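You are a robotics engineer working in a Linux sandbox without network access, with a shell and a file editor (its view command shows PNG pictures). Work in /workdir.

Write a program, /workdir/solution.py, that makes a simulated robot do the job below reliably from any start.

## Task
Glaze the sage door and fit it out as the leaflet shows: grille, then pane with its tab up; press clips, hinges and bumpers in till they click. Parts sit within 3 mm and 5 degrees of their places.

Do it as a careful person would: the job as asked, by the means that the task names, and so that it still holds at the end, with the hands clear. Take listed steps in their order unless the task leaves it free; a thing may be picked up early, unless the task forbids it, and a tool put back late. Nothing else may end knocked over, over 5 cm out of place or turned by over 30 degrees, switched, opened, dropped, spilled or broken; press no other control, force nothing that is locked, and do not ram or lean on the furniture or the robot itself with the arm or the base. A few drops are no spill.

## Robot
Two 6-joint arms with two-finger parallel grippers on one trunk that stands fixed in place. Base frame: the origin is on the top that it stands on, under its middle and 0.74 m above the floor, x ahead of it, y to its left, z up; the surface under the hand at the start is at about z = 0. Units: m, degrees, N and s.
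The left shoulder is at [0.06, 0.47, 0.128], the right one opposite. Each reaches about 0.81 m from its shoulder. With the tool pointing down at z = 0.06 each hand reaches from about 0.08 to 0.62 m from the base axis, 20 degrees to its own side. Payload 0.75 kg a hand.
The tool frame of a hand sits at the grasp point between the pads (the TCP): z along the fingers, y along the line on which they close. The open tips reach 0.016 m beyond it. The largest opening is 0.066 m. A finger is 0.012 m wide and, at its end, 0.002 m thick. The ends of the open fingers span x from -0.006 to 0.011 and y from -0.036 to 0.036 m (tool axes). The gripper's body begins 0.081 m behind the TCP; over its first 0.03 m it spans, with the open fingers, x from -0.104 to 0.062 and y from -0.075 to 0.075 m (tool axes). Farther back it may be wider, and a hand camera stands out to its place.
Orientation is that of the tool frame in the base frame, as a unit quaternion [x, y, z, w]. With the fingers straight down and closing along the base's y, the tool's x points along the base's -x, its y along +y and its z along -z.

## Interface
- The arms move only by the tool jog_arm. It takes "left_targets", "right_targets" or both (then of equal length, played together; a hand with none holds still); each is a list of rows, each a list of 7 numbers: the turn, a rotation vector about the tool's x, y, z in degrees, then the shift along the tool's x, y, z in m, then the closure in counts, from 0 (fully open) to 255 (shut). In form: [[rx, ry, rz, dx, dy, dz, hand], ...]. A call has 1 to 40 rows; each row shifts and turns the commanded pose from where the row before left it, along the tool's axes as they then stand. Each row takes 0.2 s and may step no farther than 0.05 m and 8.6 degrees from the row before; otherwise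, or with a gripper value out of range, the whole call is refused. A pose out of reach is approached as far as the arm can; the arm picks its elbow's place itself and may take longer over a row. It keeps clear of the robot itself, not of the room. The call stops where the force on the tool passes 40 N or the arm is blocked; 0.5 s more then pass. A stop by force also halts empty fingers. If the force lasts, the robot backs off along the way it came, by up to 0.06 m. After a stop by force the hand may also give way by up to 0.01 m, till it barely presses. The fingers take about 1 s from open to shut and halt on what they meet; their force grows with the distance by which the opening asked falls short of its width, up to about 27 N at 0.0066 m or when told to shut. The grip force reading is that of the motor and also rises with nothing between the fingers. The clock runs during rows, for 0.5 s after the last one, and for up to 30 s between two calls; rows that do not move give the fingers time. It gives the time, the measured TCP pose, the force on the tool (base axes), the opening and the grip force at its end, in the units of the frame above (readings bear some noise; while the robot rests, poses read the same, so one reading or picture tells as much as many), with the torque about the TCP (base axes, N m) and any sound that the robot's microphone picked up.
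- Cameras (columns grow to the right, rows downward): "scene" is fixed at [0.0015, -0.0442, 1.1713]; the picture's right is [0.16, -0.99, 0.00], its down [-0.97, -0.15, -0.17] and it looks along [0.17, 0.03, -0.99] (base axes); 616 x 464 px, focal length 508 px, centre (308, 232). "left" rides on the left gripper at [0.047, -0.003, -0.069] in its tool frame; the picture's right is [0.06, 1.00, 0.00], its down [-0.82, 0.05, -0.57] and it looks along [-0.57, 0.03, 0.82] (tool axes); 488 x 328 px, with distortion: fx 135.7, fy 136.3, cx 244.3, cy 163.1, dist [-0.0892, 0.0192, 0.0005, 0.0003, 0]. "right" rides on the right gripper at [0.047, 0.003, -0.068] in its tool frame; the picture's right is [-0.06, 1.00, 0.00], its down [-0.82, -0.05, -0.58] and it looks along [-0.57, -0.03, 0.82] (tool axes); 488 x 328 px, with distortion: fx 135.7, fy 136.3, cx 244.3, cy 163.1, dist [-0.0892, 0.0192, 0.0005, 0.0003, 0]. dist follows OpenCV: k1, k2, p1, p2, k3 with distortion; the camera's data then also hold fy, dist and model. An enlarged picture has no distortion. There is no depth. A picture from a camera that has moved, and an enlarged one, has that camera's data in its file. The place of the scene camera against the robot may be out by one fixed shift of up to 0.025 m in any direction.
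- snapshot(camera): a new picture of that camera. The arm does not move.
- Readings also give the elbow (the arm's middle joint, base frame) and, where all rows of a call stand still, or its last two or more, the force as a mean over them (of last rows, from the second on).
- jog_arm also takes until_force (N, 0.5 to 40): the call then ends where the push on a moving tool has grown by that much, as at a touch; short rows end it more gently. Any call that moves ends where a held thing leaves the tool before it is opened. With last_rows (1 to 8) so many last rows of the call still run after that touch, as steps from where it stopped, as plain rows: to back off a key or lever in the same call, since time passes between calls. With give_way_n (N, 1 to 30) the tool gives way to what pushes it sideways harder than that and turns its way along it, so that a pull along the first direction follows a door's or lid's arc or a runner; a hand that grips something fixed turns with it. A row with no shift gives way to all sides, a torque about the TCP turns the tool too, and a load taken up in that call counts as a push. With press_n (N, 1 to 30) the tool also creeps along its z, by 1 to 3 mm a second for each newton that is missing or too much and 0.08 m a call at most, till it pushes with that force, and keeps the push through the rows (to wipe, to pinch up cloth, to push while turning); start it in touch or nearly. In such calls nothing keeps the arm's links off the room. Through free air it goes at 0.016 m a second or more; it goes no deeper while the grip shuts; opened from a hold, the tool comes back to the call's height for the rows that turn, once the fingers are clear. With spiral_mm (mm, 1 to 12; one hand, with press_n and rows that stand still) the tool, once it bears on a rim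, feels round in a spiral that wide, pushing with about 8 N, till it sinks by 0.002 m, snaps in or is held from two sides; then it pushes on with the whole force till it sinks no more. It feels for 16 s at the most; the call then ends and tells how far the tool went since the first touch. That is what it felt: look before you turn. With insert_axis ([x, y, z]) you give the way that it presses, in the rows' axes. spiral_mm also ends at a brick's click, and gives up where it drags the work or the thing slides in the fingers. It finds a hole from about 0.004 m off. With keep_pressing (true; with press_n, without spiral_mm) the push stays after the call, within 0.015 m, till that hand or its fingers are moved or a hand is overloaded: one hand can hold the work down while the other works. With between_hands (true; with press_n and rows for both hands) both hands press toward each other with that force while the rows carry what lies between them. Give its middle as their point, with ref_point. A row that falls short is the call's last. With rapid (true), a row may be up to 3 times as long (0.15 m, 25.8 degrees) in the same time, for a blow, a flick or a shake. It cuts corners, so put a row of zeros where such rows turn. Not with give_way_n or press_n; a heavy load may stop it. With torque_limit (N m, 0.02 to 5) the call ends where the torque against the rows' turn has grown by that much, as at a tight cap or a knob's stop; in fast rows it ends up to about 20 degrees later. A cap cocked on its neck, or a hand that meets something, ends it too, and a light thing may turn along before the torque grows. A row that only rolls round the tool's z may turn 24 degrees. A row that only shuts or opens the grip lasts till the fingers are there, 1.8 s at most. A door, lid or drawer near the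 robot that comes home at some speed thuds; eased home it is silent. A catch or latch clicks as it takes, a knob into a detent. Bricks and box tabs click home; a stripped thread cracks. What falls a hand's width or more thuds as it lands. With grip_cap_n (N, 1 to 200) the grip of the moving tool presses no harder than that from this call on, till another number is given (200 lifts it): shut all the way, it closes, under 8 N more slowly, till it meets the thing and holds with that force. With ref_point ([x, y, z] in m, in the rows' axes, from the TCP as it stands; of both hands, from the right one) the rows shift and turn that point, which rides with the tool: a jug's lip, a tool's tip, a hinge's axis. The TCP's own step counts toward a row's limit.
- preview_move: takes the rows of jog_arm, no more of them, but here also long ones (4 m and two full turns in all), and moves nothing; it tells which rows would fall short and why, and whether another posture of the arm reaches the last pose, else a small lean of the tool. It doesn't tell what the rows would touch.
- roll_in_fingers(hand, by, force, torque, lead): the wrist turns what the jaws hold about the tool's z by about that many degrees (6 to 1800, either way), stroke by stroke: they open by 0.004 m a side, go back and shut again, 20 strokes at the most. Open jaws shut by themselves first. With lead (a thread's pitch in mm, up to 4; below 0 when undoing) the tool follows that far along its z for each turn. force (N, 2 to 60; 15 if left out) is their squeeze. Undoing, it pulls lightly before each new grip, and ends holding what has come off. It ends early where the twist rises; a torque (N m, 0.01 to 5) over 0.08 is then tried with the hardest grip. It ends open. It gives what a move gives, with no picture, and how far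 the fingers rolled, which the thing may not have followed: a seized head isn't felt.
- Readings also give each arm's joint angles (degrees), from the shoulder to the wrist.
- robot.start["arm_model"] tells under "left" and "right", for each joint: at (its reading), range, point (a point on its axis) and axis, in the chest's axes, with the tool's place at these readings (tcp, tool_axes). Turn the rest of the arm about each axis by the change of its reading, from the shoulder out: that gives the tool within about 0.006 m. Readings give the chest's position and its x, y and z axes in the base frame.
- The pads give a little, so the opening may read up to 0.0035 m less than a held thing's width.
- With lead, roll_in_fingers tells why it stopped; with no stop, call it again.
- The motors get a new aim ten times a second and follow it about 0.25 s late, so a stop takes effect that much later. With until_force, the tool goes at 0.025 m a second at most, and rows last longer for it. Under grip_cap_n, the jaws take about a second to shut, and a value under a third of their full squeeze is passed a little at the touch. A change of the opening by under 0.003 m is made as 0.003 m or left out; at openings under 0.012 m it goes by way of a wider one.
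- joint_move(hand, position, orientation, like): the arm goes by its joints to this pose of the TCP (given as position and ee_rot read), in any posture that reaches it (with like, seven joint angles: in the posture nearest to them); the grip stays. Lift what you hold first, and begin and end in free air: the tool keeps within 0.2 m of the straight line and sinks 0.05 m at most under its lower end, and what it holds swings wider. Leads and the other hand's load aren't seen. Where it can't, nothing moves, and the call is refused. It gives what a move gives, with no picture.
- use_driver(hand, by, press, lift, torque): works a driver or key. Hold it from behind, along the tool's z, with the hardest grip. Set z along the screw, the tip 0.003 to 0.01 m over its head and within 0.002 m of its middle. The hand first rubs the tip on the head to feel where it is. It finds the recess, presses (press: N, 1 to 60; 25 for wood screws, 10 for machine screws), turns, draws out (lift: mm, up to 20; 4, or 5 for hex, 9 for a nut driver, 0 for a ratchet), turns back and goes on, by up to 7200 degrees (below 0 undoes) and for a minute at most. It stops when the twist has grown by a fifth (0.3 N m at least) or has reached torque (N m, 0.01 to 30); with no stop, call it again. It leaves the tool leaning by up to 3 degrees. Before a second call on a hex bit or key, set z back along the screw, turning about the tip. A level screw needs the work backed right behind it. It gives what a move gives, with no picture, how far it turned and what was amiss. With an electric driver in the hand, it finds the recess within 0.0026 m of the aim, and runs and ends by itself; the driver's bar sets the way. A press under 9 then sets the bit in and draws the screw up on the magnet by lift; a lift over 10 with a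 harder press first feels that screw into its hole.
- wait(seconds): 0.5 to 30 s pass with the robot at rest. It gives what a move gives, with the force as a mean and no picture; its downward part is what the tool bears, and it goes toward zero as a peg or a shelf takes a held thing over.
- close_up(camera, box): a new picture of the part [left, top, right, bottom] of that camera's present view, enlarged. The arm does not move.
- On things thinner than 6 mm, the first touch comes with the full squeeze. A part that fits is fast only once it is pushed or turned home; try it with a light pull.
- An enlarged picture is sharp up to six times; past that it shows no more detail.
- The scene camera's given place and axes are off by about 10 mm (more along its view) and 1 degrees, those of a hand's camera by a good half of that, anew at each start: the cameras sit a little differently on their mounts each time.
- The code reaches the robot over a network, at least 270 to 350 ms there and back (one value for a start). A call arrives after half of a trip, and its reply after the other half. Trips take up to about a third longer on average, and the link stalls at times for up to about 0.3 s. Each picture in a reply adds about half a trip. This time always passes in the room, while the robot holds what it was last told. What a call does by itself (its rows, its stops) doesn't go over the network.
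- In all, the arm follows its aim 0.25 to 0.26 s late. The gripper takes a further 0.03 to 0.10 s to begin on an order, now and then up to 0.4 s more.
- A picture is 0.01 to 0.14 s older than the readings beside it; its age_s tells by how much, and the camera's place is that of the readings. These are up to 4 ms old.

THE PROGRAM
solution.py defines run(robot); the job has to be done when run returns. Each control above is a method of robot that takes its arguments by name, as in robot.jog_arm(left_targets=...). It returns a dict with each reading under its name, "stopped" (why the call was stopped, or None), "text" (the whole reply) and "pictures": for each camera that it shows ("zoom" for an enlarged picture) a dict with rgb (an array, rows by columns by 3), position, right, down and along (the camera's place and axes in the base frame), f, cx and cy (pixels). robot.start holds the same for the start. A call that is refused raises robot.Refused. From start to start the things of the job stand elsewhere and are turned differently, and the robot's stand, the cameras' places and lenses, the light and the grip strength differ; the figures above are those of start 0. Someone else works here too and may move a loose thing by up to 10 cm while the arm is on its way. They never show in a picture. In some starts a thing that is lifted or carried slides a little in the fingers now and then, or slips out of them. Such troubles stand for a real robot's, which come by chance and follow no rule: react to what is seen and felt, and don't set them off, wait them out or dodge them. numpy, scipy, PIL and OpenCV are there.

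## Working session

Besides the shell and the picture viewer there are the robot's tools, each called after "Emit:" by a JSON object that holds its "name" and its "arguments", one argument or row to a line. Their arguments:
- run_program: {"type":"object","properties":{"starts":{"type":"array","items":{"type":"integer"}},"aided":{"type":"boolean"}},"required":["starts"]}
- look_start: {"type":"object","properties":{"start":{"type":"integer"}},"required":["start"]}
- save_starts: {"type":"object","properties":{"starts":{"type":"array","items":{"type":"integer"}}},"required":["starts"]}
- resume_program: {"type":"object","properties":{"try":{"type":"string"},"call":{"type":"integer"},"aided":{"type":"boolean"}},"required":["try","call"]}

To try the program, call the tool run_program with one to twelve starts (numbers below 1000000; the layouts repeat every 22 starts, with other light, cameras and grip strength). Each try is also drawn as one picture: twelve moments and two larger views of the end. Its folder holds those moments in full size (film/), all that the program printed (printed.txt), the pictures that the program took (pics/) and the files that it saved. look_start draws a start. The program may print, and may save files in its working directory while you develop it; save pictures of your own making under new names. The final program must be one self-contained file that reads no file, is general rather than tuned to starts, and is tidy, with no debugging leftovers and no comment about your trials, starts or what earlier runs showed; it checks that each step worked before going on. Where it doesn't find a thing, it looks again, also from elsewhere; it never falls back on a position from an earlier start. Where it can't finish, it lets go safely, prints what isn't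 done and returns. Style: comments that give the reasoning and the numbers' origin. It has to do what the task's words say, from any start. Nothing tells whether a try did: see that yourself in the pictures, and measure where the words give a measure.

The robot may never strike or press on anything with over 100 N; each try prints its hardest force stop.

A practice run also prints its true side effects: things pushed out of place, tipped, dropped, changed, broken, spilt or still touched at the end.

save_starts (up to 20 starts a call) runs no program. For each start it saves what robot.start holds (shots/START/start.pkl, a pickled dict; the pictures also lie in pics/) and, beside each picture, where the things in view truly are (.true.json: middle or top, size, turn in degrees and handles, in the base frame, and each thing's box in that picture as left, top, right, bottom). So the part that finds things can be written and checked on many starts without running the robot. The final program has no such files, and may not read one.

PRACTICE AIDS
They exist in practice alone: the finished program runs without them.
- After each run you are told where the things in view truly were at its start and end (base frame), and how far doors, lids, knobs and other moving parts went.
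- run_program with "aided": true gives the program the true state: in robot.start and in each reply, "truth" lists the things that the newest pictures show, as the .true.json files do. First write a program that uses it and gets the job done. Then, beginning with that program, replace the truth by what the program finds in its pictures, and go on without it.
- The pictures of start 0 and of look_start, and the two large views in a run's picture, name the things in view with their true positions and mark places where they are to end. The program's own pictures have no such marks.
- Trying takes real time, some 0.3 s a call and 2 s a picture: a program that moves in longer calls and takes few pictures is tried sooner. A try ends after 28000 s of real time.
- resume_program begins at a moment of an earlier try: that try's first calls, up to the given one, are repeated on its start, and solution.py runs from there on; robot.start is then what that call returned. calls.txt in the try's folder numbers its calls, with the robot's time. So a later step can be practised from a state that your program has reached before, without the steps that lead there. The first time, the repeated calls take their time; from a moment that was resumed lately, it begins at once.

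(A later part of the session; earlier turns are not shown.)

```bash
cd /workdir && cat src/a_geometry.py src/b_fit.py src/c_door.py src/d_room.py
```

```text
import functools
import itertools

import cv2
import numpy as np

X, Y, Z = np.eye(3)
DOWN = np.diag([-1.0, 1.0, -1.0])      # tool axes with the fingers straight down


class Trouble(Exception):
    """A step did not work; the text says what was seen or felt."""


class OutOfReach(Trouble):
    """A move was not begun, as the arm has no safe way to make it."""


class DeadEnd(Exception):
    """Trying again would not help."""


# ---------------------------------------------------------------- geometry
# Poses are 4 x 4 matrices. Lengths are in m; angles are in radians unless named degrees.

def rot(vector):
    return cv2.Rodrigues(np.asarray(vector, float))[0]


def rotvec(R):
    half = np.array([R[2, 1] - R[1, 2], R[0, 2] - R[2, 0], R[1, 0] - R[0, 1]]) / 2
    if np.trace(R) > 2.999:             # OpenCV rounds tiny turns to nothing
        return half
    return cv2.Rodrigues(np.ascontiguousarray(R))[0].ravel()


def pose(R=np.eye(3), p=(0, 0, 0)):
    T = np.eye(4)
    T[:3, :3], T[:3, 3] = R, p
    return T


def shift(*p):
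    return pose(p=np.ravel(p))


def up(height):
    return shift(0, 0, height)


def turn(axis, degrees):
    return pose(rot(np.asarray(axis) * np.radians(degrees)))


def inv(T):
    return pose(T[:3, :3].T, -T[:3, :3].T @ T[:3, 3])


def apply(T, points):
    return np.asarray(points) @ T[:3, :3].T + T[:3, 3]


def stepped(T, x):
    """T shifted by x[:3] and turned by x[3:], both in its own axes."""
    return T @ pose(rot(x[3:]), x[:3])


def step_between(A, B):
    """The x for which stepped(A, x) is B."""
    D = inv(A) @ B
    return np.r_[D[:3, 3], rotvec(D[:3, :3])]


def blend(A, B, share):
    return stepped(A, step_between(A, B) * share)


def norm(v):
    return float(np.linalg.norm(v))


def unit(v):
    return np.asarray(v, float) / max(norm(v), 1e-12)


def cross(a, b):
    return np.array([a[1] * b[2] - a[2] * b[1], a[2] * b[0] - a[0] * b[2], a[0] * b[1] - a[1] * b[0]])


def angle_about(axis, a, b):
    """The turn about axis that takes a toward b."""
    return np.arctan2(axis @ cross(a, b), a @ b - (a @ axis) * (b @ axis))


def degrees_between(a, b):
    return float(np.degrees(np.arccos(np.clip(unit(a) @ unit(b), -1, 1))))


def heading(v):
    return float(np.degrees(np.arctan2(v[1], v[0])))


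def wrapped(a):
    return (a + np.pi) % (2 * np.pi) - np.pi


def spread(mm, degrees):
    """Standard deviations of a pose (3 shifts, 3 turns), from mm and degrees."""
    return np.r_[np.broadcast_to(mm, 3) / 1000.0, np.radians(np.broadcast_to(degrees, 3))]


def ramp(value, low, high):
    return np.clip((value - low) / (high - low), 0, 1)


def quaternion_matrix(q):
    q = unit(q) * (1 if q[3] >= 0 else -1)
    return rot(unit(q[:3]) * 2 * np.arctan2(norm(q[:3]), q[3]))


# ---------------------------------------------------------------- pictures and edge fitting

class View:
    """An enlarged, hence undistorted, picture with the pose of its camera."""

    def __init__(self, picture, camera, gains=1.0):
        self.raw = picture["rgb"]
        self.rgb = cv2.GaussianBlur((self.raw * gains).astype(np.float32), (0, 0), 0.6)
        self.f = picture["f"]
        self.centre = np.array([picture["cx"], picture["cy"]]) - 0.5
        self.camera = camera
        self.hidden = np.zeros(self.rgb.shape[:2], np.uint8)    # 1 where the fingers or a load block the view
        self.bars = self.glass = self.hidden > 0                # where the grille or bare glass is the background

    def pixels(self, points, T=np.eye(4)):
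        """Where points of a thing at pose T show in the picture."""
        q = apply(inv(self.camera) @ T, points)
        return q[..., :2] / np.maximum(q[..., 2:], 1e-3) * self.f + self.centre

    def on_level(self, pixel, z):
        """The point at height z that a pixel shows."""
        ray = self.camera[:3, :3] @ np.r_[(np.asarray(pixel) - self.centre) / self.f, 1]
        return self.camera[:3, 3] + ray * (z - self.camera[2, 3]) / min(ray[2], -1e-3)

    def sample(self, image, uv):
        uv = np.clip(uv, -9e3, 9e3).astype(np.float32)
        return cv2.remap(image, uv[..., 0], uv[..., 1], cv2.INTER_LINEAR, borderMode=cv2.BORDER_REPLICATE)

    def shows(self, uv, margin=2):
        rows, columns = self.hidden.shape
        inside = (uv > margin).all(-1) & (uv < [columns - 1 - margin, rows - 1 - margin]).all(-1)
        at = np.where(inside[..., None], uv, 0).round().astype(int)
        return inside & (self.hidden[at[..., 1], at[..., 0]] == 0)

    def outline(self, points, T=np.eye(4), grow=0):
        """A mask of the convex outline of those points that lie before the camera."""
        mask = np.zeros_like(self.hidden)
        points = points[apply(inv(self.camera) @ T, points)[:, 2] > 0.012]
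        if len(points) < 3:
            return mask
        hull = cv2.convexHull(np.clip(self.pixels(points, T), -9e3, 9e3).round().astype(np.int32))
        cv2.fillConvexPoly(mask, hull, 1)
        if grow:
            cv2.polylines(mask, [hull], True, 1, 2 * grow)
        return mask

    def top_view(self, image, centre, half, cell):
        """The level plane through centre, laid flat with rows along x; and where that is seen."""
        x, y = (np.arange(-h, h + cell / 2, cell) for h in half)
        grid = np.stack(np.meshgrid(x, y, [0.0], indexing="ij"), -1)[:, :, 0] + centre
        uv = self.pixels(grid)
        return self.sample(image, uv), self.shows(uv), grid


def line(a, b, gap=0.003):
    """Points along an edge, each with the edge's direction: rows of 6 numbers."""
    a, b = np.array(a, float), np.array(b, float)
    count = max(2, round(norm(b - a) / gap))
    share = (np.arange(count)[:, None] + 0.5) / count
    return np.hstack([a + share * (b - a), np.tile(unit(b - a), (count, 1))])


def ring(centre, radius, count):
    a = (np.arange(count) + 0.5) * 2 * np.pi / count
    return np.c_[centre + radius * np.c_[np.cos(a), np.sin(a), 0 * a], -np.sin(a), np.cos(a), 0 * a]


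def sides(hx, hy, z, centre=(0, 0), gap=0.004):
    """The four edges of a level rectangle, anticlockwise from the one that faces +x."""
    corners = [(centre[0] + a * hx, centre[1] + b * hy, z) for a, b in ((1, -1), (1, 1), (-1, 1), (-1, -1))]
    return [line(corners[k], corners[(k + 1) % 4], gap) for k in range(4)]


class Fit:
    """A fitted pose, its information matrix, and the share and count of edge points that agree."""

    def __init__(self, T, information=np.zeros((6, 6)), share=0.0, count=0):
        self.T, self.information, self.share, self.count = T, information, share, count


def edges_near(view, image, edges, T, reach, least):
    """Looks across each edge of a model for brightness steps within reach pixels.

    A colour image gives steps of any kind; a one-channel image only rises toward the inside of
    an anticlockwise outline. Returns the points, their pixels and normals, and each step's
    offset and strength."""
    uv = view.pixels(edges[:, :3], T)
    along = view.pixels(edges[:, :3] + 1e-4 * edges[:, 3:], T) - uv
    normal = along[:, ::-1] * [1, -1] / (np.linalg.norm(along, axis=1, keepdims=True) + 1e-12)
    seen = view.shows(uv)
    points, uv, normal = edges[seen, :3], uv[seen], normal[seen]
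    if len(points) < 4:
        return None
    offsets = np.arange(-reach - 1, reach + 1.01, 0.5)
    path = uv[:, None] + offsets[:, None] * normal[:, None]
    profile = view.sample(image, path)
    slope = profile[:, 2:] - profile[:, :-2]
    if image.ndim == 3:
        slope = np.linalg.norm(slope, axis=2)
    a, b, c = slope[:, :-2], slope[:, 1:-1], slope[:, 2:]
    peak = (b > a) & (b >= c) & (b > least) & view.shows(path[:, 2:-2], 1)
    where = offsets[2:-2] + peak * 0.25 * (a - c) / np.minimum(a - 2 * b + c, -1e-6)
    return points, uv, normal, where, np.where(peak, np.minimum(b, 8 * least), 0)


def fit_edges(views, model, T, prior, reaches, feature=None, least=4.0, expected=None):
    """Moves pose T till the edges of model(eye) lie on steps in the views.

    prior holds the standard deviations about the expected pose. The search narrows through
    reaches (pixels); stray steps get little weight (Cauchy), and as neighbouring points share
    their errors, four count as one."""
    expected = T if expected is None else expected
    stiffness = np.diag(1 / prior ** 2)
    images = [feature(view) if feature else view.rgb for view in views]
    for reach in reaches:
        found = [(view, edges_near(view, image, model(apply(inv(T), view.camera[:3, 3])), T, reach, least))
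                 for view, image in zip(views, images)]
        found = [(view, *steps) for view, steps in found if steps]
        if not found:
            return Fit(T)
        for _ in range(3):
            information, pull, agree = np.zeros((6, 6)), np.zeros(6), []
            for view, points, uv, normal, where, strength in found:
                relative = inv(view.camera) @ T
                q = apply(relative, points)
                off = where - ((view.pixels(points, T) - uv) * normal).sum(1)[:, None]
                merit = strength * np.exp(-0.5 * (off / (0.6 * reach)) ** 2)
                hit = merit.max(1) > 0
                off = off[np.arange(len(off)), merit.argmax(1)] * hit
                per_metre = np.c_[normal, -(normal * q[:, :2]).sum(1) / q[:, 2]] * view.f / q[:, 2:]
                per_metre = per_metre @ relative[:3, :3]
                J = np.c_[per_metre, np.cross(points, per_metre)]
                weight = hit / (1 + (off / max(0.3, reach / 4)) ** 2) / max(0.3, reach / 3) ** 2 / 4
                information += J.T @ (J * weight[:, None])
                pull += J.T @ (weight * off)
                agree.append(hit & (abs(off) < max(0.8, reach / 2)))
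            T = stepped(T, np.linalg.solve(information + stiffness, pull - stiffness @ step_between(expected, T)))
    agree = np.concatenate(agree)
    return Fit(T, information, float(agree.mean()), int(agree.sum()))


# ---------------------------------------------------------------- the door
# Measured in close-ups. Origin: the middle of its upper face; x runs toward the hinge side.

DOOR_TOP = 0.050                        # its upper face over the table
DOOR_HALF = (0.120, 0.165)
DOOR_THICK = 0.020
REBATE_HALF = (0.0728, 0.1178)
REBATE_DEEP = 0.012
WINDOW_HALF = (0.0648, 0.1098)
JIG_HALF = (0.150, 0.197)
JIG_TOP = 0.012
CLIP_HOLES = [(0.0795, 0.0), (0.0, 0.1245), (0.0, -0.1245), (-0.0795, 0.0)]
CUP_HOLES = [(0.0975, 0.100), (0.0975, -0.100)]
BUMPER_HOLES = [(-0.103, 0.148), (-0.103, -0.148)]
DOOR_FACE = np.vstack(
    sides(*DOOR_HALF, 0) + sides(*REBATE_HALF, 0)
    + sides(0.011, 0.025, 0, (-0.100, -0.055))                                   # the blue label
    + [ring((*c, 0), 0.0029, 12) for c in CLIP_HOLES] + [ring((*c, 0), 0.0025, 12) for c in BUMPER_HOLES]
    + [ring((*c, 0), 0.0177, 24) for c in CUP_HOLES]
    + [ring((0.088, c[1] + side, 0), 0.0042, 12) for c in CUP_HOLES for side in (-0.024, 0.024)])
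DOOR_PLAIN = np.vstack(sides(0.115, 0.160, 0) + sides(0.080, 0.135, 0))[:, :3]
DOOR_COLOUR = np.array([153, 161, 118])  # its average; light and camera tint a picture by up to 12 percent


def door_face(eye):
    return DOOR_FACE


def door_outline(eye):
    """The border of all that is green, which takes in whichever walls face the eye."""
    edges = []
    for k, out in enumerate((X, Y, -X, -Y)):
        far = eye @ out
        edges.append(sides(*DOOR_HALF, -DOOR_THICK if far > DOOR_HALF[k % 2] else 0)[k])
        if far < WINDOW_HALF[k % 2]:
            inner = sides(*WINDOW_HALF, -DOOR_THICK)[k]
        elif (far - REBATE_HALF[k % 2]) * REBATE_DEEP > eye[2] * (REBATE_HALF[0] - WINDOW_HALF[0]):
            inner = sides(*REBATE_HALF, 0)[k]
        else:
            inner = sides(*WINDOW_HALF, -REBATE_DEEP)[k]
        edges.append(inner * [1, 1, 1, -1, -1, -1])
    return np.vstack(edges)


def white_balance(view, door):
    """The gains for red, green and blue that give the door its usual hue."""
    uv = view.pixels(DOOR_PLAIN, door)
    gains = DOOR_COLOUR / np.median(view.sample(view.raw, uv[None])[0, view.shows(uv)], axis=0)
    return gains / gains[1]


def sage(view):
    """0 to 100: yellower than the table, and among the greenest of all that is. Wood is 18
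    percent redder than the door in any light."""
    r, g, b = cv2.split(np.log(cv2.GaussianBlur(view.rgb, (0, 0), 1) + 10))
    yellow = ramp(g - b, 0.06, 0.16) * (view.hidden == 0)
    greenest = np.percentile((g - r)[yellow >= 0.9 * yellow.max()], 85)
    return (100 * np.minimum(yellow, ramp(g - r - greenest, -0.11, -0.03))).astype(np.float32)


def search_frame(view, image, inside, guess, reach, turns, cell=0.004):
    """Slides and turns a flat pattern over a view of the level of pose guess.

    inside(x, y) is +1 where the image should be 100, -1 where it should be 0, else 0.
    Returns the best pose and its score, which is 1 for a full match."""
    size = 0.252
    flat, seen, grid = view.top_view(image, guess[:3, 3], np.add(reach, [size, size]), cell)
    flat = ((flat / 50 - 1) * seen).astype(np.float32)
    steps = round(size / cell)
    x, y = np.meshgrid(*[np.arange(-steps, steps + 1) * cell] * 2, indexing="ij")
    best = (guess, -1.0)
    for degrees in turns:
        R = turn(Z, degrees + heading(guess[:3, 0]))[:3, :3]
        pattern = inside(R[0, 0] * x + R[1, 0] * y, R[0, 1] * x + R[1, 1] * y).astype(np.float32)
        pattern = np.where(pattern > 0, 0.5 / (pattern > 0).sum(), 0.5 * pattern / (pattern < 0).sum())
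        score = cv2.matchTemplate(flat, pattern.astype(np.float32), cv2.TM_CCORR)
        i, j = np.unravel_index(score.argmax(), score.shape)
        if score[i, j] > best[1]:
            best = (pose(R, grid[i + steps, j + steps]), float(score[i, j]))
    return best


def door_pattern(x, y):
    def within(half, more=0.0):
        return (abs(x) < half[0] + more) & (abs(y) < half[1] + more)
    frame = within(DOOR_HALF) & ~within(WINDOW_HALF)
    return 2.0 * frame - (within(DOOR_HALF, 0.025) & ~within(WINDOW_HALF, -0.025))


def leaflet_pattern(x, y):
    """The foot of the leaflet's face, which is 0.42 m wide, with the table before and beside it."""
    return 2.0 * ((abs(x - 0.015) < 0.015) & (abs(y) < 0.21)) - ((abs(x - 0.007) < 0.023) & (abs(y) < 0.25))


def fit_door(view, guess, rough):
    """The door's pose in a view; rough if the guess may be centimetres and degrees off."""
    fit = fit_edges([view], door_face, guess, spread(1.5, 0.4), (4, 3, 2, 1.5, 1))
    if rough and fit.share < 0.93:
        prior = spread(25, 4)
        for start in (guess, search_frame(view, sage(view), door_pattern, guess, (0.05, 0.05), range(-9, 10, 3))[0]):
            start = fit_edges([view], door_outline, start, prior, (20, 14, 10, 7, 5), sage, 10, guess).T
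            other = fit_edges([view], door_face, start, prior, (4, 3, 2, 1.5, 1), expected=guess)
            fit = max(fit, other, key=lambda f: f.share)
    return fit


# ---------------------------------------------------------------- keeping clear

TIP = np.array([0.0035, 0.0, 0.0158])   # the middle of the fingertips in the tool frame
# The hand's shape, measured in pictures of one hand by the other's camera.
# Cuts through a finger: z, then the range of x, then the range of y from the gripping face.
FINGER_CUTS = np.array([(0.0158, -0.0015, 0.0085, 0.0, 0.002), (-0.0242, -0.0156, 0.0163, 0.004, 0.020),
                        (-0.0550, -0.0270, 0.0300, 0.006, 0.029), (-0.0810, -0.0200, 0.0220, 0.008, 0.030)])
# Lines across the body: x, z and half their length along y. Rail, camera, and the block opposite.
BODY = np.array([(x, y, z) for x, z, half in
                 ((-36, -81, 75), (30, -81, 75), (-36, -105, 75), (30, -105, 75), (54, -72, 8), (62, -86, 8),
                  (-60, -100, 23), (-90, -87, 23), (-103, -93, 23), (-111, -118, 23), (-72, -138, 23))
                 for y in np.linspace(-half, half, 2 + half // 12)]) / 1000


@functools.lru_cache
def finger_shape(width):
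    """Points on the outside of both fingers, in the tool frame, closest together near the tips."""
    behind = TIP[2] - np.r_[0:30:2.5, 30:60:5, 60, 75, 90] / 1000
    cuts = np.array([np.interp(-behind, -FINGER_CUTS[:, 0], column) for column in FINGER_CUTS.T]).T
    return np.array([(x, side * (width / 2 + y), z) for z, x0, x1, *ys in cuts
                     for x in (x0, (x0 + x1) / 2, x1) for y in ys for side in (-1, 1)])


class Room:
    """What stands about, as boxes under names: a pose and three half sizes each."""

    def __init__(self):
        self.boxes = {}
        self.put("table", np.eye(4), [((-2, 2), (-2, 2), (-1, 0))])
        self.put("pole", np.eye(4), [((-0.07, 0.03), (-0.035, 0.035), (0, 1)), ((-0.05, 0.05), (-0.05, 0.05), (0, 0.03))])
        # Each arm stands on a plate with cut corners and a narrower block: half sizes and heights.
        steps = [(0.104, 0.052, 0.025), (0.052, 0.104, 0.025), (0.08, 0.08, 0.025),
                 (0.085, 0.045, 0.09), (0.045, 0.085, 0.09), (0.066, 0.066, 0.09)]
        self.put("arms' feet", shift(0.06, 0, 0), [((-0.2, a), (y - b, y + b), (0, top))
                                                   for a, b, top in steps for y in (-0.47, 0.47)])

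    def put(self, name, T, boxes):
        """Each box is three ranges along the axes of pose T."""
        self.boxes[name] = [(inv(T @ shift(np.mean(ranges, 1))), np.ptp(ranges, axis=1) / 2) for ranges in boxes]

    def gap(self, points, skip=(), only=None):
        """The least distance from the points to any box; below 0 inside one."""
        points = np.atleast_2d(points)
        middle = (points.min(0) + points.max(0)) / 2
        names = self.boxes if only is None else only
        boxes = [box for name in names if name not in skip for box in self.boxes.get(name, [])]
        if not boxes:
            return np.inf
        into, half = (np.array(column) for column in zip(*boxes))
        near = np.linalg.norm(np.maximum(abs(into[:, :3, :3] @ middle + into[:, :3, 3]) - half, 0), axis=1)
        near = near < near.min() + norm(np.ptp(points, axis=0)) + 1e-6
        out = abs(points @ into[near, :3, :3].transpose(0, 2, 1) + into[near, None, :3, 3]) - half[near, None]
        return float((np.sqrt((np.maximum(out, 0) ** 2).sum(2)) + np.minimum(out.max(2), 0)).min())
```

```bash
cd /workdir && cat src/e_arm.py src/f_calibration.py
```

```text
# ---------------------------------------------------------------- the arms

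JOINTS = [0, 1, 3, 4, 5, 6]             # the third of the seven reported joints is a dummy
FRICTION = np.radians([0.12, 0.54, 0.45, 0.17, 0.20, 0.17])     # how far each joint trails its command
STIFFNESS = np.array([50, 300, 260, 12, 42, 12])                 # N m a radian, from pushes on the door
# The robot keeps clear of its own body: preview_move refuses a waist outside these angles
# (above 0 is toward the other arm) and an elbow folded further than this.
WAIST, ELBOW = np.radians([-64, 76.5]), np.radians(149)
OPEN = 0.066
OVER_LOOSE = 0.06                       # nothing that lies about is higher than the pane's tab, 51 mm
# The cameras' stated mounts, averaged over many pictures.
MOUNTS = {"left": pose(rot(np.radians([-28.10, -26.49, 83.61])), (0.04703, -0.00283, -0.06853)),
          "right": pose(rot(np.radians([-26.88, -28.57, 90.19])), (0.04703, 0.00283, -0.06853))}
# One finger's outline as its camera sees it, with y counted from the gripping face.
FINGER = np.array([(0.0163, 0.0197, -0.0242), (0.0085, 0.0015, 0.0158), (0.0085, 0, 0.0158),
                   (-0.0015, 0, 0.0158), (-0.0156, 0.0040, -0.0242)])
# What makes an arm's readings wrong, with standard deviations: six joint zeros, four joints'
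# sag per N m, the shift and the lean of its foot, and the shift and the turn of its camera.
ERRORS = np.r_[np.radians([1, 1, 1, 2.5, 2.5, 2.5]), np.radians([0.1, 0.15, 0.4, 0.4]),
               0.006, 0.006, 0.002, np.radians([0.4, 0.4]), spread(7, 0.6)]


def hand_pose(tip, yaw, tilt=0.0):
    """The tool with its fingertips at tip. At yaw 0 the camera is on the robot's side of the
    fingers; a tilt above 0 lowers the camera and points the fingers away from it."""
    return shift(tip) @ turn(Z, yaw) @ pose(DOWN) @ turn(Y, -tilt) @ shift(-TIP)


def finger_outline(width, side):
    return (FINGER + [0, width / 2, 0]) * [1, side, 1]


class Arm:
    """One arm: its kinematics, the model of its errors, its moves and its camera.

    "Read" poses are those that the robot reports and obeys; all others are true poses."""

    def __init__(self, robot, side, room):
        self.robot, self.side, self.room = robot, side, room
        model, chest = robot.start["arm_model"][side], np.array(robot.start["chest position"])
        self.zero = np.radians(model["at"])[JOINTS]
        self.limits = np.radians(model["range"])[JOINTS]
        self.limits[0], self.limits[2, 1] = WAIST, ELBOW
        self.axes = np.array([unit(model["axis"][k]) for k in JOINTS])
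        self.points = np.array(model["point"])[JOINTS] + chest
        self.home = pose(rot(rotvec(np.array(model["tool_axes"]).T)), model["tcp"] + chest)
        self.shoulder = self.points[1]
        self.errors = np.zeros(len(ERRORS))
        self.pairs = []                 # the tool's pose as a picture implies it, with its place as read
        self.bias = np.zeros(6)         # by how much these differ, in base axes and in tool axes
        self.balances = [np.ones(3)]    # white balances found on the door
        self.closure = 0
        self.heard = ""
        self.load = np.zeros((0, 3))    # points on what the hand holds, in the tool frame
        self.note(robot.start)
        self.command = self.read        # the pose that the motors have been told, as far as known
        self.doubt = 1.0                # its variance, as a share of one move's scatter

    # Kinematics.

    def chain(self, q):
        """The tool's pose, and each joint's axis and place, at joint angles q."""
        R, p, axes, points = np.eye(3), np.zeros(3), [], []
        for axis, point, angle in zip(self.axes, self.points, q - self.zero):
            axes.append(R @ axis)
            points.append(R @ point + p)
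            R = R @ rot(axis * angle)
            p = points[-1] - R @ point
        return pose(R, p) @ self.home, np.array(axes), np.array(points)

    def joints_for(self, T):
        """Joint angles for a read pose, elbow up and wrist bent down; None if it is too far."""
        a, G = self.axes, T @ inv(self.home)
        upper, fore = self.points[2] - self.shoulder, self.points[4] - self.points[2]
        wrist = apply(G, self.points[4]) - self.shoulder
        cosine = (wrist @ wrist - upper @ upper - fore @ fore) / (2 * norm(upper) * norm(fore))
        if cosine > 0.999:
            return None
        waist = angle_about(a[0], upper + fore, wrist)
        bend = angle_about(a[2], upper, fore)
        elbow = np.sign(bend) * np.arccos(max(cosine, -1)) - bend
        lift = angle_about(a[1], upper + rot(a[2] * elbow) @ fore, rot(-a[0] * waist) @ wrist)
        rest = (rot(a[0] * waist) @ rot(a[1] * lift) @ rot(a[2] * elbow)).T @ G[:3, :3]
        bend = angle_about(a[4], a[3], a[5])
        pitch = np.sign(bend) * np.arccos(np.clip(a[3] @ rest @ a[5], -1, 1)) - bend
        roll = angle_about(a[3], rot(a[4] * pitch) @ a[5], rest @ a[5])
        spin = angle_about(a[5], a[4], (rot(a[3] * roll) @ rot(a[4] * pitch)).T @ rest @ a[4])
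        return wrapped(self.zero + [waist, lift, elbow, roll, pitch, spin])

    def margin(self, q):
        """Degrees left to the nearest joint limit, or to a nearly stretched elbow or straight wrist."""
        if q is None:
            return -99.0
        left = np.degrees(np.minimum(q - self.limits[:, 0], self.limits[:, 1] - q))
        return float(min(left.min(), np.degrees(q[2]) - 14, np.degrees(q[4]) - 12))

    # From readings to the truth and back.

    def deviation(self, q):
        """The motion from the read to the true tool at q, and what each error adds to it, as
        a shift of the origin and a turn."""
        tool, axes, points = self.chain(q)
        # Rough masses (kg) of upper arm, forearm and hand, for the torque that bends each joint.
        loads = [(1, (points[1] + points[2]) / 2, 0.8), (3, (points[2] + points[4]) / 2, 0.75),
                 (4, (points[4] + tool[:3, 3]) / 2, 0.75)]
        torque = np.array([sum(-9.8 * mass * axes[k] @ cross(centre - points[k], Z)
                               for last, centre, mass in loads if last >= k) for k in range(1, 5)])
        e = self.errors
        foot = shift(self.shoulder + e[10:13]) @ pose(rot([e[13], e[14], 0])) @ shift(-self.shoulder)
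        bent, axes, points = self.chain(q + e[:6] + np.r_[0, e[6:10] * torque, 0])
        joints = np.c_[np.cross(points, axes), axes].T
        leans = np.array([np.r_[cross(self.shoulder, axis), axis] for axis in (X, Y)]).T
        return foot @ bent @ inv(tool), np.c_[joints, joints[:, 1:5] * torque, np.eye(6)[:, :3], leans]

    def mount(self):
        stated = MOUNTS[self.side]
        return pose(rot(self.errors[18:]) @ stated[:3, :3], stated[:3, 3] + self.errors[15:18])

    @property
    def pose(self):
        return self.deviation(self.q)[0] @ self.read

    def aim(self, T):
        """The joint readings at which the tool is truly at T; None if it is too far."""
        q = self.joints_for(T)
        for _ in range(2):
            if q is not None:
                q = self.joints_for(inv(self.deviation(q)[0]) @ T)
        return q

    # Moves.

    def note(self, reply):
        def reading(name):
            return np.array(reply[f"{self.side}_{name}"], float)
        self.read = pose(quaternion_matrix(reading("ee_rot")), reading("position"))
        self.q = np.radians(reading("joint angles"))[JOINTS]
        self.width, self.fresh = float(reading("width")), True
        self.force = reading("mean force" if f"{self.side}_mean force" in reply else "ft_force")

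    def here(self):
        """The joint angles worked out from the read pose, which is finer than their own readings."""
        q = self.joints_for(self.read)
        return self.q if q is None or abs(q - self.q).max() > 0.05 else q

    def jog(self, poses, **options):
        """Commands these read poses, one a row. Returns why it stopped, or None."""
        rows = []
        for a, b in zip([self.command] + poses, poses):
            x = step_between(a, b)
            rows.append([*np.degrees(x[3:]).round(5).tolist(), *x[:3].round(7).tolist(), self.closure])
        for first in range(0, len(rows), 40):
            reply = self.robot.jog_arm(**{f"{self.side}_targets": rows[first:first + 40]}, **options)
            self.note(reply)
            self.heard += reply.get("heard", "")
            if reply["stopped"]:        # a stop puts the command back on the tool
                self.command, self.doubt = self.read, 9.0
                if "left the tool" in reply["stopped"]:
                    self.load = self.load[:0]
                return reply["stopped"]
        self.command = poses[-1]
        return None

    def follow(self, path, touching=False, **options):
        """Goes through the joint angles in path.

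        Each joint is led by its friction while it moves, and then relaxed so that it doesn't
        creep on. Unless the tool may be touching something, what it misses by corrects the
        estimate of the command."""
        steps = np.diff([self.here()] + path, axis=0)
        led = [self.chain(q + FRICTION * np.clip(step / (0.1 * FRICTION), -1, 1))[0] for q, step in zip(path, steps)]
        goal = self.chain(path[-1])[0]
        stopped = self.jog(led + [led[-1], goal], **options)
        if not stopped and not touching:
            self.doubt += max(0, norm(step_between(goal, self.read) / spread(2.5, 1)) ** 2 - 4)
            gain = self.doubt / (self.doubt + 1)
            self.command, self.doubt = blend(goal, self.read, gain), gain + 0.08
        return stopped

    def line_to(self, T, step=0.02, degrees=5.0, start=None):
        """Joint angles along the straight way to T."""
        first, start = (self.here(), self.pose) if start is None else (self.aim(start), start)
        x = step_between(start, T)
        count = int(max(norm(x[:3]) / step, np.degrees(norm(x[3:])) / degrees)) + 1
        path = [self.aim(blend(start, T, (k + 1) / count)) for k in range(count)]
        if min(map(self.margin, path)) < min(-2, max(-20, self.margin(first) - 1)) or abs(np.diff([first] + path, axis=0)).max() > 1:
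            raise OutOfReach(f"the {self.side} arm can't reach along that line")
        return path

    def move(self, T, step=0.02, degrees=5.0, **options):
        return self.follow(self.line_to(T, step, degrees), **options)

    def swing_path(self, start, goal, step=0.03):
        """Joint angles along the straight way in joint space, starting and ending gently."""
        share = np.linspace(0, 1, 25)
        tools = [self.chain(start + (goal - start) * s)[0] for s in share]
        steps = [step_between(a, b) for a, b in zip(tools, tools[1:])]
        rows = np.r_[0, np.cumsum([max(norm(x[:3]) / step, np.degrees(norm(x[3:])) / 7) + 1e-6 for x in steps])]
        speeds = np.ones(int(rows[-1]) + 2)
        speeds[[0, -1]] = 0.5
        marks = np.cumsum(speeds) / speeds.sum() * rows[-1]
        return [start + (goal - start) * s for s in np.interp(marks, rows, share)]

    def shape(self):
        return np.vstack([finger_shape(self.width)[::5], BODY, self.load])

    def clear_at(self, q):
        """Whether hand and load pass over everything loose, and with the forearm well by all else."""
        tool, _, points = self.chain(q)
        hand = apply(self.deviation(q)[0] @ tool, self.shape())
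        forearm = np.vstack([np.linspace(points[2], points[4], 6), points[5]])
        return hand[:, 2].min() > OVER_LOOSE and self.room.gap(hand) > 0.015 and self.room.gap(forearm) > 0.045

    def raised(self, T, height):
        """T lifted till hand and load are this high, and drawn in where the arm is too short for that."""
        rise = height - apply(T, self.shape())[:, 2].min()
        if rise <= 0:
            return T
        inward = unit((self.shoulder - T[:3, 3]) * [1, 1, 0])
        for back in np.arange(0, 0.2, 0.01):
            above = shift(rise * Z + back * inward) @ T
            if self.margin(self.aim(above)) > -1:
                return above
        raise OutOfReach(f"the {self.side} arm can't rise there")

    def backed(self, T, distance):
        """T drawn back along the fingers, by less where the arm is too short or too folded for that."""
        for share in (1, 0.8, 0.6, 0.4):
            back = T @ shift(0, 0, -distance * share)
            if self.margin(self.aim(back)) > 0:
                break
        return back

    def travel(self, T, step=0.03):
        """Goes to T through free air: up, round by the joints and down, no higher than need be."""
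        start = self.pose
        hub = self.aim(hand_pose(self.shoulder * [1, 1, 0] + unit([1, -self.shoulder[1], 0]) * 0.3 + 0.2 * Z, 0))
        for height, via in ((0.075, []), (0.11, []), (0.15, []), (0.2, []), (0.15, [hub])):
            up, over = self.raised(start, height), self.raised(T, height)
            rise = [] if up is start else self.line_to(up, 0.02)
            corners = [rise[-1] if rise else self.here(), *via, self.aim(over)]
            swing = [q for a, b in zip(corners, corners[1:]) for q in self.swing_path(a, b, step)]
            if all(self.clear_at(q) for q in swing[:-1]):
                break
        else:
            raise OutOfReach(f"no free way for the {self.side} arm")
        self.doubt += 0.3               # how far the arm sags depends on its posture
        stopped = self.follow(rise + swing + ([] if over is T else self.line_to(T, 0.015, start=over)))
        if stopped:
            raise Trouble(f"the {self.side} arm {stopped.split(';')[0]}")

    def lower(self, T, step=0.002):
        """Goes down to T, where it may meet something; returns how far above T it ends.

        Friction can leave the tool some millimetres high, so the command goes on by up to 3 mm
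        at a time, till the tool is there, no longer follows or bears on something. In free air
        the force reads up to 3.5 N."""
        more, last = 0.0, np.inf
        for _ in range(5):
            stopped = self.move(up(-more) @ T, step, touching=True)
            high = apply(self.pose, TIP)[2] - apply(T, TIP)[2]
            say('    lower', self.robot.n, more * 1e3, high * 1e3, self.force)   #dev
            if stopped or high < 0.001 or high > last - 0.0008 or self.force[2] > 4.5:
                break
            more, last = more + np.clip(high, 0.002, 0.003), high
        return high

    def grip(self, width, now=True, **options):
        """Sets the opening, at once or with the next move."""
        self.closure = int(np.clip(round(255 * (1 - width / OPEN)), 0, 255))
        if now:
            self.jog([self.command], **options)

    def push(self, forces, heard):
        """Pushes straight down with the fingertips, with one force after another till this sound
        is heard, and lets off again.

        A command straight below the tips would push sideways too, as the arm is far softer that
        way. So each joint is wound up by just the torque that it has to give."""
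        q = self.here()
        tool, axes, points = self.chain(q)
        per_newton = -np.cross(axes, apply(tool, TIP) - points)[:, 2] / STIFFNESS
        wound, short = 0.0, -4.0

        def wind(to):
            return [self.chain(q + newtons * per_newton)[0] for newtons in np.linspace(wound, to, 6)[1:]]
        for force in forces:
            ramp = wind(force + short)
            if self.jog(ramp + [ramp[-1]] * 3):
                return heard in self.heard
            wound = force + short
            short = float(np.clip(wound - self.force[2], -8, 6))
            say('  push', force, self.robot.n, self.force, apply(self.pose, TIP) * 1e3, self.heard)   #dev
            if heard in self.heard:
                break
        self.jog(wind(0))
        return heard in self.heard

    def feel_round(self):
        """Lets the robot feel for an opening in a spiral, and takes its push off afterwards: a
        stop on force puts the command back on the tool."""
        self.jog([self.command] * 3, press_n=8, spiral_mm=4, insert_axis=(-self.pose[2, :3]).tolist())
        self.jog([up(-0.002 * k) @ self.command for k in (1, 2, 3, 4)], until_force=1.5)

    # The camera.

    def look(self, at=None, half=0.05, box=(94, 0, 394, 200)):
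        """A picture that spans half to either side of the point at, or else this box of pixels."""
        if at is not None:
            q = apply(inv(self.pose @ self.mount()), at)
            flat = q[:2] / max(q[2], 0.01)
            r2 = min(flat @ flat, 3.0)
            # The lens as stated: 135.7 px, barrel distortion, 488 x 328 px; 6 times is the sharp limit.
            centre = flat * (1 - 0.0892 * r2 + 0.0192 * r2 * r2) * 135.7 + (244.3, 163.1)
            size = np.clip(135.7 * half / max(q[2], 0.01), 27.5, 150) * np.array([488 / 328, 1])
            centre = np.clip(centre, size, (488, 328) - size)
            box = [*(centre - size), *(centre + size)]
        picture = self.robot.close_up(camera=self.side, box=[round(b) for b in box])["pictures"]["zoom"]
        axes = np.array([picture["right"], picture["down"], picture["along"]]).T
        implied = pose(rot(rotvec(axes)), picture["position"]) @ inv(MOUNTS[self.side])
        if self.fresh:
            self.learn_bias(implied)
        self.read, self.fresh = self.unbiased(implied), False     # the arm may have crept since its reading
        view = View(picture, self.pose @ self.mount(), np.median(self.balances, axis=0))
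        view.arm, view.q, view.implied, view.width = self, self.q, implied, self.width
        self.hide_fingers(view)
        return view

    def learn_bias(self, implied):
        """Pictures and readings differ by a fixed 2 mm or so, and by 0.3 mm of creep."""
        self.pairs.append((implied, self.read[:3, 3]))
        effects = np.vstack([np.c_[np.eye(3), T[:3, :3]] for T, _ in self.pairs])
        gaps = np.concatenate([T[:3, 3] - place for T, place in self.pairs])
        weights = np.ones(len(gaps))
        for _ in range(3):
            self.bias = np.linalg.solve(effects.T * weights @ effects + 0.02 * np.eye(6), effects.T * weights @ gaps)
            weights = 1 / (1 + ((gaps - effects @ self.bias) / 0.0005) ** 2)

    def unbiased(self, implied):
        return shift(-self.bias[:3]) @ implied @ shift(-self.bias[3:])

    def hide_fingers(self, view):
        """Masks each finger from its tip to the picture's corner."""
        view.hidden[:] = 0
        tool = view.camera @ inv(self.mount())
        for side in (-1, 1):
            uv = view.pixels(finger_outline(view.width, side), tool)
            ends = [uv[k] + 9 * (uv[k] - uv[near]) for k, near in ((4, 3), (0, 1))]
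            corner = np.vstack([uv, ends[0], ends[0] + ends[1] - uv[2], ends[1]]).round().astype(np.int32)
            cv2.fillPoly(view.hidden, [corner], 1)
            cv2.polylines(view.hidden, [corner], True, 1, 7)


# ---------------------------------------------------------------- calibration

def darkness(view):
    return -60 * np.log(view.rgb.max(2) + 15)


def fit_fingers(view):
    """The tool's pose in a view, from the outline of the two black fingertips."""
    edges = []
    for side in (-1, 1):
        corners = finger_outline(view.width, side)[::side]
        edges += [line(a, b, 0.0008 if norm(a - b) < 0.02 else 0.002) for a, b in zip(corners, corners[1:])]
    edges = np.vstack(edges)
    edges = edges[edges[:, 2] > -0.004]
    tool = view.camera @ inv(view.arm.mount())
    view.hidden[:] = 0
    # The mount may be 15 mm off, so first try a grid of shifts for the best contrast across the outline.
    along = view.pixels(edges[:, :3] + 1e-4 * edges[:, 3:], tool) - view.pixels(edges[:, :3], tool)
    inward = 7 * along[:, ::-1] * [1, -1] / np.linalg.norm(along, axis=1, keepdims=True)
    shifts = np.mgrid[-8:9, -8:9, -8:9].reshape(3, -1).T * 0.002
    uv = view.pixels(edges[:, :3] + shifts[:, None], tool)
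    dark = darkness(view)
    contrast = np.clip(view.sample(dark, uv + inward) - view.sample(dark, uv - inward), -40, 40) * view.shows(uv)
    start = tool @ shift(shifts[contrast.sum(1).argmax()])
    return fit_edges([view], lambda eye: edges, start, spread(10, 1), (10, 6, 4, 2, 1.5), darkness, 3, tool)


class Calibration:
    """Finds both arms' errors and the door's place by least squares over all sightings of the
    door and of the fingers. Near the door that leaves about 0.3 mm and 0.1 degrees."""

    def __init__(self, arms, door):
        self.arms, self.door = arms, door
        self.sightings = []
        self.covariance = None

    def add(self, view, fit, fingers=False):
        # The model is not exact, which limits how much one sighting may count.
        floor = spread(0.05, 0.1) if fingers else spread(0.3, 0.08)
        covariance = np.linalg.inv(fit.information + np.diag(1 / spread(100, 30) ** 2)) * 4 + np.diag(floor ** 2)
        self.sightings.append((view.arm, view.q, view.implied, inv(view.camera) @ fit.T,
                               np.linalg.inv(covariance), fingers))
        for _ in range(3):
            self.improve()

    def improve(self):
        size = len(ERRORS)
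        errors = np.concatenate([arm.errors for arm in self.arms])
        information = np.diag(np.r_[np.tile(1 / ERRORS ** 2, 2), 1, 1, 1])
        pull = np.r_[-errors / np.tile(ERRORS, 2) ** 2, 0, 0, 0]
        for arm, q, implied, seen, weight, fingers in self.sightings:
            deviation, effects = arm.deviation(q)
            tool = deviation @ arm.unbiased(implied)
            camera = tool @ arm.mount()
            thing = camera @ seen
            mount = np.zeros((6, 6))
            mount[:3, :3] = mount[3:, 3:] = tool[:3, :3]
            mount[:3, 3:] = np.cross(camera[:3, 3], tool[:3, :3].T).T
            effects = np.c_[effects * (not fingers), mount]
            effects[:3] += np.cross(effects[3:].T, thing[:3, 3]).T
            J = np.zeros((6, 2 * size + 3))
            first = self.arms.index(arm) * size
            J[:, first:first + size] = effects
            if not fingers:
                J[:, -3:] = -np.eye(6)[:, [0, 1, 5]]
            J = np.kron(np.eye(2), thing[:3, :3].T) @ J
            miss = step_between(thing, tool if fingers else self.door)
            weight = weight / (1 + miss @ weight @ miss / 25)       # a wrong sighting counts little
            information += J.T @ weight @ J
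            pull += J.T @ weight @ miss
        change = np.linalg.solve(information, pull)
        for k, arm in enumerate(self.arms):
            arm.errors = arm.errors + change[k * size:(k + 1) * size]
        self.door = shift(change[-3], change[-2], 0) @ self.door @ pose(rot(Z * change[-1]))
```

```bash
cd /workdir && cat src/g_cell.py src/h_parts.py
```

```text
# ---------------------------------------------------------------- setting up

# Looks at the door that show up each joint's error: the spot looked at (x, and y toward the
# arm's own side), the fingertips' distance from it, yaw toward the other arm, and tilt.
DOOR_LOOKS = [(0.00, 0.06, 0.15, 20, 0), (-0.02, 0.08, 0.12, 50, 0), (0.02, 0.10, 0.10, 95, 0),
              (-0.06, 0.11, 0.09, -20, 0), (-0.04, 0.08, 0.09, -75, 0), (-0.03, 0.00, 0.09, 65, 30),
              (0.04, 0.11, 0.09, 40, -20), (-0.07, 0.12, 0.08, 5, 35), (0.06, 0.10, 0.08, 150, 0)]


def viewpoint(at, distance, yaw, tilt=0.0):
    """The tool pose that shows a spot just clear of the fingertips."""
    return hand_pose(at, yaw, tilt) @ shift(-0.02, 0, -distance)


class Cell:
    """The two arms, calibrated against the door, and the room round them."""

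    def __init__(self, robot):
        self.room = Room()
        self.arms = self.left, self.right = [Arm(robot, side, self.room) for side in ("left", "right")]
        self.calibration = Calibration(self.arms, np.eye(4))

    @property
    def door(self):
        return self.calibration.door

    def park(self, arm):
        arm.travel(hand_pose((0.34, arm.shoulder[1], 0.22), 0))

    def parked(self, arm):
        return abs(arm.pose[1, 3] - arm.shoulder[1]) < 0.04 and arm.pose[2, 3] > 0.2

    def use(self, arm):
        """Clears the other arm out of this one's way."""
        for other in self.arms:
            if other is not arm and not self.parked(other):
                self.park(other)
        return arm

    def look_from(self, arm, at, distance, yaw=None, tilt=0.0):
        """Goes where the camera sees this spot, as near to this yaw and tilt as the arm safely can."""
        yaw = heading(at - arm.shoulder) if yaw is None else yaw
        changes = [(a, b) for a in range(-180, 180, 20) for b in range(-40, 41, 10)]
        for a, b in sorted(changes, key=lambda change: abs(change[0]) / 5 + abs(change[1])):
            T = viewpoint(at, distance, yaw + a, tilt + b)
            q = arm.aim(T)
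            sight = at + np.outer(np.arange(0.014, 0.07, 0.004), unit((T @ arm.mount())[:3, 3] - at))
            if arm.margin(q) > 3 and arm.clear_at(q) and self.room.gap(sight, only=["door"]) > 0.003:
                return self.use(arm).travel(T)
        raise OutOfReach(f"the {arm.side} arm can't look there")

    def measure_fingers(self, arm):
        for width, box in ((0.034, (199, 110, 289, 170)), (0.012, (203, 112, 285, 167)), (OPEN, (174, 100, 314, 194))):
            arm.grip(width)
            view = arm.look(box=box)
            fit = fit_fingers(view)
            if fit.share > 0.6:
                self.calibration.add(view, fit, fingers=True)
        if not any(sighting[0] is arm for sighting in self.calibration.sightings):
            raise Trouble(f"the {arm.side} camera doesn't show its fingers")

    def find_door(self):
        for arm, y, yaw in ((self.left, 0.08, -30), (self.right, -0.08, 30), (self.left, 0.2, -70), (self.right, -0.2, 70)):
            self.look_from(arm, np.array([0.3, y, DOOR_TOP]), 0.2, yaw)
            view = arm.look(box=(64, 0, 424, 242))
            T, score = search_frame(view, sage(view), door_pattern, shift(0.32, 0, DOOR_TOP), (0.12, 0.25), range(-24, 25, 4))
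            if score > 0.35:
                self.calibration.door = T
                self.fence_door()
                # The leaflet stands at least 16 mm behind the jig, somewhere along it.
                return self.fence_leaflet(T @ shift(JIG_HALF[0] + 0.016, -0.04, -DOOR_TOP), 0.31)
        raise Trouble("the door is not to be seen")

    def fence_door(self):
        (a, b), (c, d), low = DOOR_HALF, JIG_HALF, (-DOOR_TOP, -0.008)
        stops = [((-a - 0.018, -a), (-0.05, 0.05), low), ((a, a + 0.018), (-0.05, 0.05), low),
                 ((-0.05, 0.05), (-b - 0.018, -b), low), ((-0.05, 0.05), (b, b + 0.018), low)]
        self.room.put("jig", self.door, stops + [((-c, c), (-d, d), (-DOOR_TOP, JIG_TOP - DOOR_TOP))])
        self.room.put("door", self.door, FRAME)

    def fence_leaflet(self, foot, half):
        """Its face is 0.32 m high and leans back by 33 degrees."""
        self.room.put("leaflet", foot @ turn(Y, 33), [((0, 0.1), (-half, half), (0, 0.32))])

    def find_leaflet(self):
        """Frees the room on either side of the leaflet, where parts may lie."""
        guess = self.door @ shift(JIG_HALF[0] + 0.055, -0.035, -DOOR_TOP)
        self.look_from(self.right, guess[:3, 3] + 0.03 * X, 0.3, 0, 25)
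        view = self.right.look(box=(54, 0, 434, 255))
        foot, score = search_frame(view, 100 * greyness(view), leaflet_pattern, guess, (0.048, 0.128), range(-10, 11, 2))
        say('leaflet', score, (foot[:3, 3] + 0.096 * foot[:3, 0]) * 1e3, heading(foot[:3, 0]) - 90); keep(view, 'leaflet', T=foot)   #dev
        if score > 0.5:
            self.fence_leaflet(foot @ shift(-0.008, 0, 0), 0.225)

    def sight_door(self, view, rough=False):
        """Improves the calibration by this view, if it shows the door well."""
        fit = fit_door(view, self.door, rough)
        good = fit.share > (0.8 if rough else 0.6) and fit.count > 60
        if good:
            view.arm.balances.append(white_balance(view, fit.T))
            self.calibration.add(view, fit)
            self.fence_door()
        return good

    def calibrate(self, arm):
        own = np.sign(arm.shoulder[1])
        seen = 0
        for x, y, distance, yaw, tilt in DOOR_LOOKS * 2:
            self.look_from(arm, apply(self.door, (x, y * own, 0)), distance, -yaw * own, tilt)
            seen += self.sight_door(arm.look(), rough=True)
            if seen == len(DOOR_LOOKS):
                return
        if seen < 6:
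            raise Trouble(f"the {arm.side} camera doesn't make out the door")

    def set_up(self):
        for arm in self.arms:
            self.park(arm)
            self.measure_fingers(arm)
        self.find_door()
        for arm in self.arms:
            self.calibrate(arm)
        self.find_leaflet()


# ---------------------------------------------------------------- the parts and how to hold them

HEAD = np.array([0, 0, 0.0045])         # the middle of a clip's or a bumper's head


class Grip:
    """A way to hold a part: the tool's pose in the part's frame, the width that the fingers close
    on, and the play that they leave on either side when open. A makeshift grip has no set width."""

    def __init__(self, T, width, play, cost=0.0):
        self.pose, self.width, self.opening, self.cost = T, width, width + 2 * play, cost
        self.makeshift = width == 0


def reaching(point, lean, past, yaw=0):
    """Fingers that close along y and lean about it, with their tips this far past a point."""
    return hand_pose(point, yaw, lean) @ shift(0, 0, past)


def round_grips(head, stem):
    """Grips on a head 9 mm high, in every lean, with the fingertips (10 mm wide) kept off
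    its far face; and, for a head that is hemmed in, on the stem."""
    grips = []
    for lean in range(-175, 181, 5):
        along, across = np.cos(np.radians(lean)), abs(np.sin(np.radians(lean)))
        back = max(0, 0.0025 * abs(along) + 0.005 * across - 0.0037)
        grips.append(Grip(reaching(HEAD + np.sign(along) * back * Z, lean, 0.0025), head, 0.006))
        if abs(lean) >= 90 and lean % 15 == 0:
            fingers = apply(reaching((0, 0, 0), lean, 0.002), finger_shape(0))
            back = fingers[abs(fingers[:, 0]) < head / 2 + 0.001, 2].max() + 0.001
            grips.append(Grip(reaching((0, 0, -back), lean, 0.002), stem, 0.005, cost=4))
    return grips


class Kind:
    """A kind of part.

    shape: what is fitted in pictures; body: what takes up room. rests: the pitch and roll at
    which it comes to lie; relays: the pitches at which it may be put down on its way. symmetry:
    the turn about z after which it looks the same. tint: its colour test, and core the radius
    of a disc that this fills however it lies. level: the usual height of its middle. entry: how
    far it goes into its seat. good: the merit of a fit that proves it is there. handles: points
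    for makeshift grips, each with the play round it."""

    def __init__(self, name, shape, grips, rests, relays, level, entry, good,
                 symmetry=360, tint=None, core=0.0, lean=7, body=None, handles=()):
        self.name, self.shape, self.body, self.grips = name, shape, body or shape, grips
        self.rests, self.relays, self.level, self.entry, self.good = rests, relays, level, entry, good
        self.symmetry, self.tint, self.core, self.lean, self.handles = symmetry, tint, core, lean, handles
        self.round = all(solid[2] for solid in shape.solids)
        self.middle = (shape.points.min(0) + shape.points.max(0)) / 2
        self.radius = float(np.linalg.norm(shape.points - self.middle, axis=1).max())
        self.boxes = [np.c_[centre - half, centre + half] for centre, half, *_ in self.body.solids]

    def attitudes(self, pitch, roll=0):
        yaws = range(0, self.symmetry, 10) if not self.round else range(0, 360, 20) if pitch % 180 else [0]
        return [turn(Z, yaw) @ turn(Y, pitch) @ turn(X, roll) for yaw in yaws]

    def at_rest(self, T, like=None):
        """A round part's pitch shows poorly in pictures, so one near a rest is taken to be in it.
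        Its spin is free: its y is made level, or near that of another pose."""
        if not self.round:
            return T
        pitch = degrees_between(T[:3, 2], Z)
        rest = min((rest[0] for rest in self.rests), key=lambda rest: abs(rest - pitch))
        pitch = rest if abs(rest - pitch) < 5.5 else pitch
        R = turn(Z, heading(T[:3, 2]) if pitch % 180 else 0) @ turn(Y, pitch)
        if like is not None:
            R = R @ pose(rot(Z * angle_about(R[:3, 2], R[:3, 1], like[:3, 1])))
        return shift(apply(T, HEAD)) @ R @ shift(-HEAD)

    def lowest(self, T):
        return float(apply(T, self.body.points)[:, 2].min())


# The grille is held by its middle bar, the pane by its tab, a hinge by its arm right over the cup.
grille = Kind("grille", GRILLE, [Grip(reaching((0, 0, -0.004), lean, 0.004), 0.014, 0.010) for lean in range(-35, 36, 5)],
              rests=[(0, 0)], relays=[], level=0.025, entry=0.013, good=0.6, symmetry=180, lean=(2, 2, 5))
pane = Kind("pane", TAB, [Grip(reaching((0, 0, 0.013), lean, 0.005), 0.0016, 0.010) for lean in range(-35, 36, 5)],
            rests=[(0, 0)], relays=[], level=0.038, entry=0.005, good=0.6, symmetry=180, lean=(2, 2, 7),
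            tint=blueness, core=0.017, body=PANE)
clip = Kind("clip", CLIP, round_grips(0.024, 0.0052), rests=[(0, 0), (41, 0), (93, 0), (155, 0), (180, 0)],
            relays=[0, 90], level=0.013, entry=0.0085, good=0.55, symmetry=15, tint=whiteness, core=0.008,
            handles=[((0, 0, 0.003), 0.018)])
bumper = Kind("bumper", BUMPER, round_grips(0.013, 0.0044), rests=[(92, 0), (180, 0), (0, 0)],
              relays=[90], level=0.013, entry=0.007, good=0.45, symmetry=15, tint=blackness, core=0.005,
              handles=[((0, 0, 0.002), 0.013)])
hinge = Kind("hinge", HINGE, [Grip(reaching((0.003, 0, 0.014), lean, 0.004, yaw), 0.0162, 0.008, yaw / 180)
                              for lean in range(-50, 51, 5) for yaw in (0, 180)],
             rests=[(18, 0), (4, 0), (18, 18), (18, -18)], relays=[21], level=0.018, entry=0.0107, good=0.5,
             handles=[((x, 0, 0.014), 0.017) for x in (0.015, 0.033, 0.05)])
GLAZING, FITTINGS = [grille, pane], [clip, hinge, bumper]


class Part:
    """A part, where it was last seen."""

    def __init__(self, kind, T):
        self.kind, self.T = kind, T
        self.seat, self.clicked = None, False
        self.failed = []                # tool poses in which the fingers did not get it, or get it home

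    @property
    def middle(self):
        return apply(self.T, self.kind.middle)

    def failure_cost(self, hand):
        """High for a tool pose whose fingers come down as they did in a failure."""
        return sum(12 * np.exp(-(degrees_between(hand[:3, 1] * np.sign(hand[:3, 1] @ T[:3, 1]), T[:3, 1]) / 35) ** 2
                               - (degrees_between(hand[:3, 2], T[:3, 2]) / 50) ** 2
                               - (norm(apply(hand, TIP) - apply(T, TIP)) / 0.015) ** 2) for T in self.failed)


class Seat:
    """A part's place in the door's frame."""

    def __init__(self, kind, x=0.0, y=0.0, z=0.0, yaw=0):
        self.kind, self.T = kind, shift(x, y, z) @ turn(Z, yaw)
        self.part = None


def seats():
    """In the leaflet's order. The hinges' arms point away from the window."""
    return ([Seat(grille, z=-0.005, yaw=90), Seat(pane, z=-0.001, yaw=90)]
            + [Seat(kind, *hole) for kind, holes in zip(FITTINGS, (CLIP_HOLES, CUP_HOLES, BUMPER_HOLES)) for hole in holes])
```

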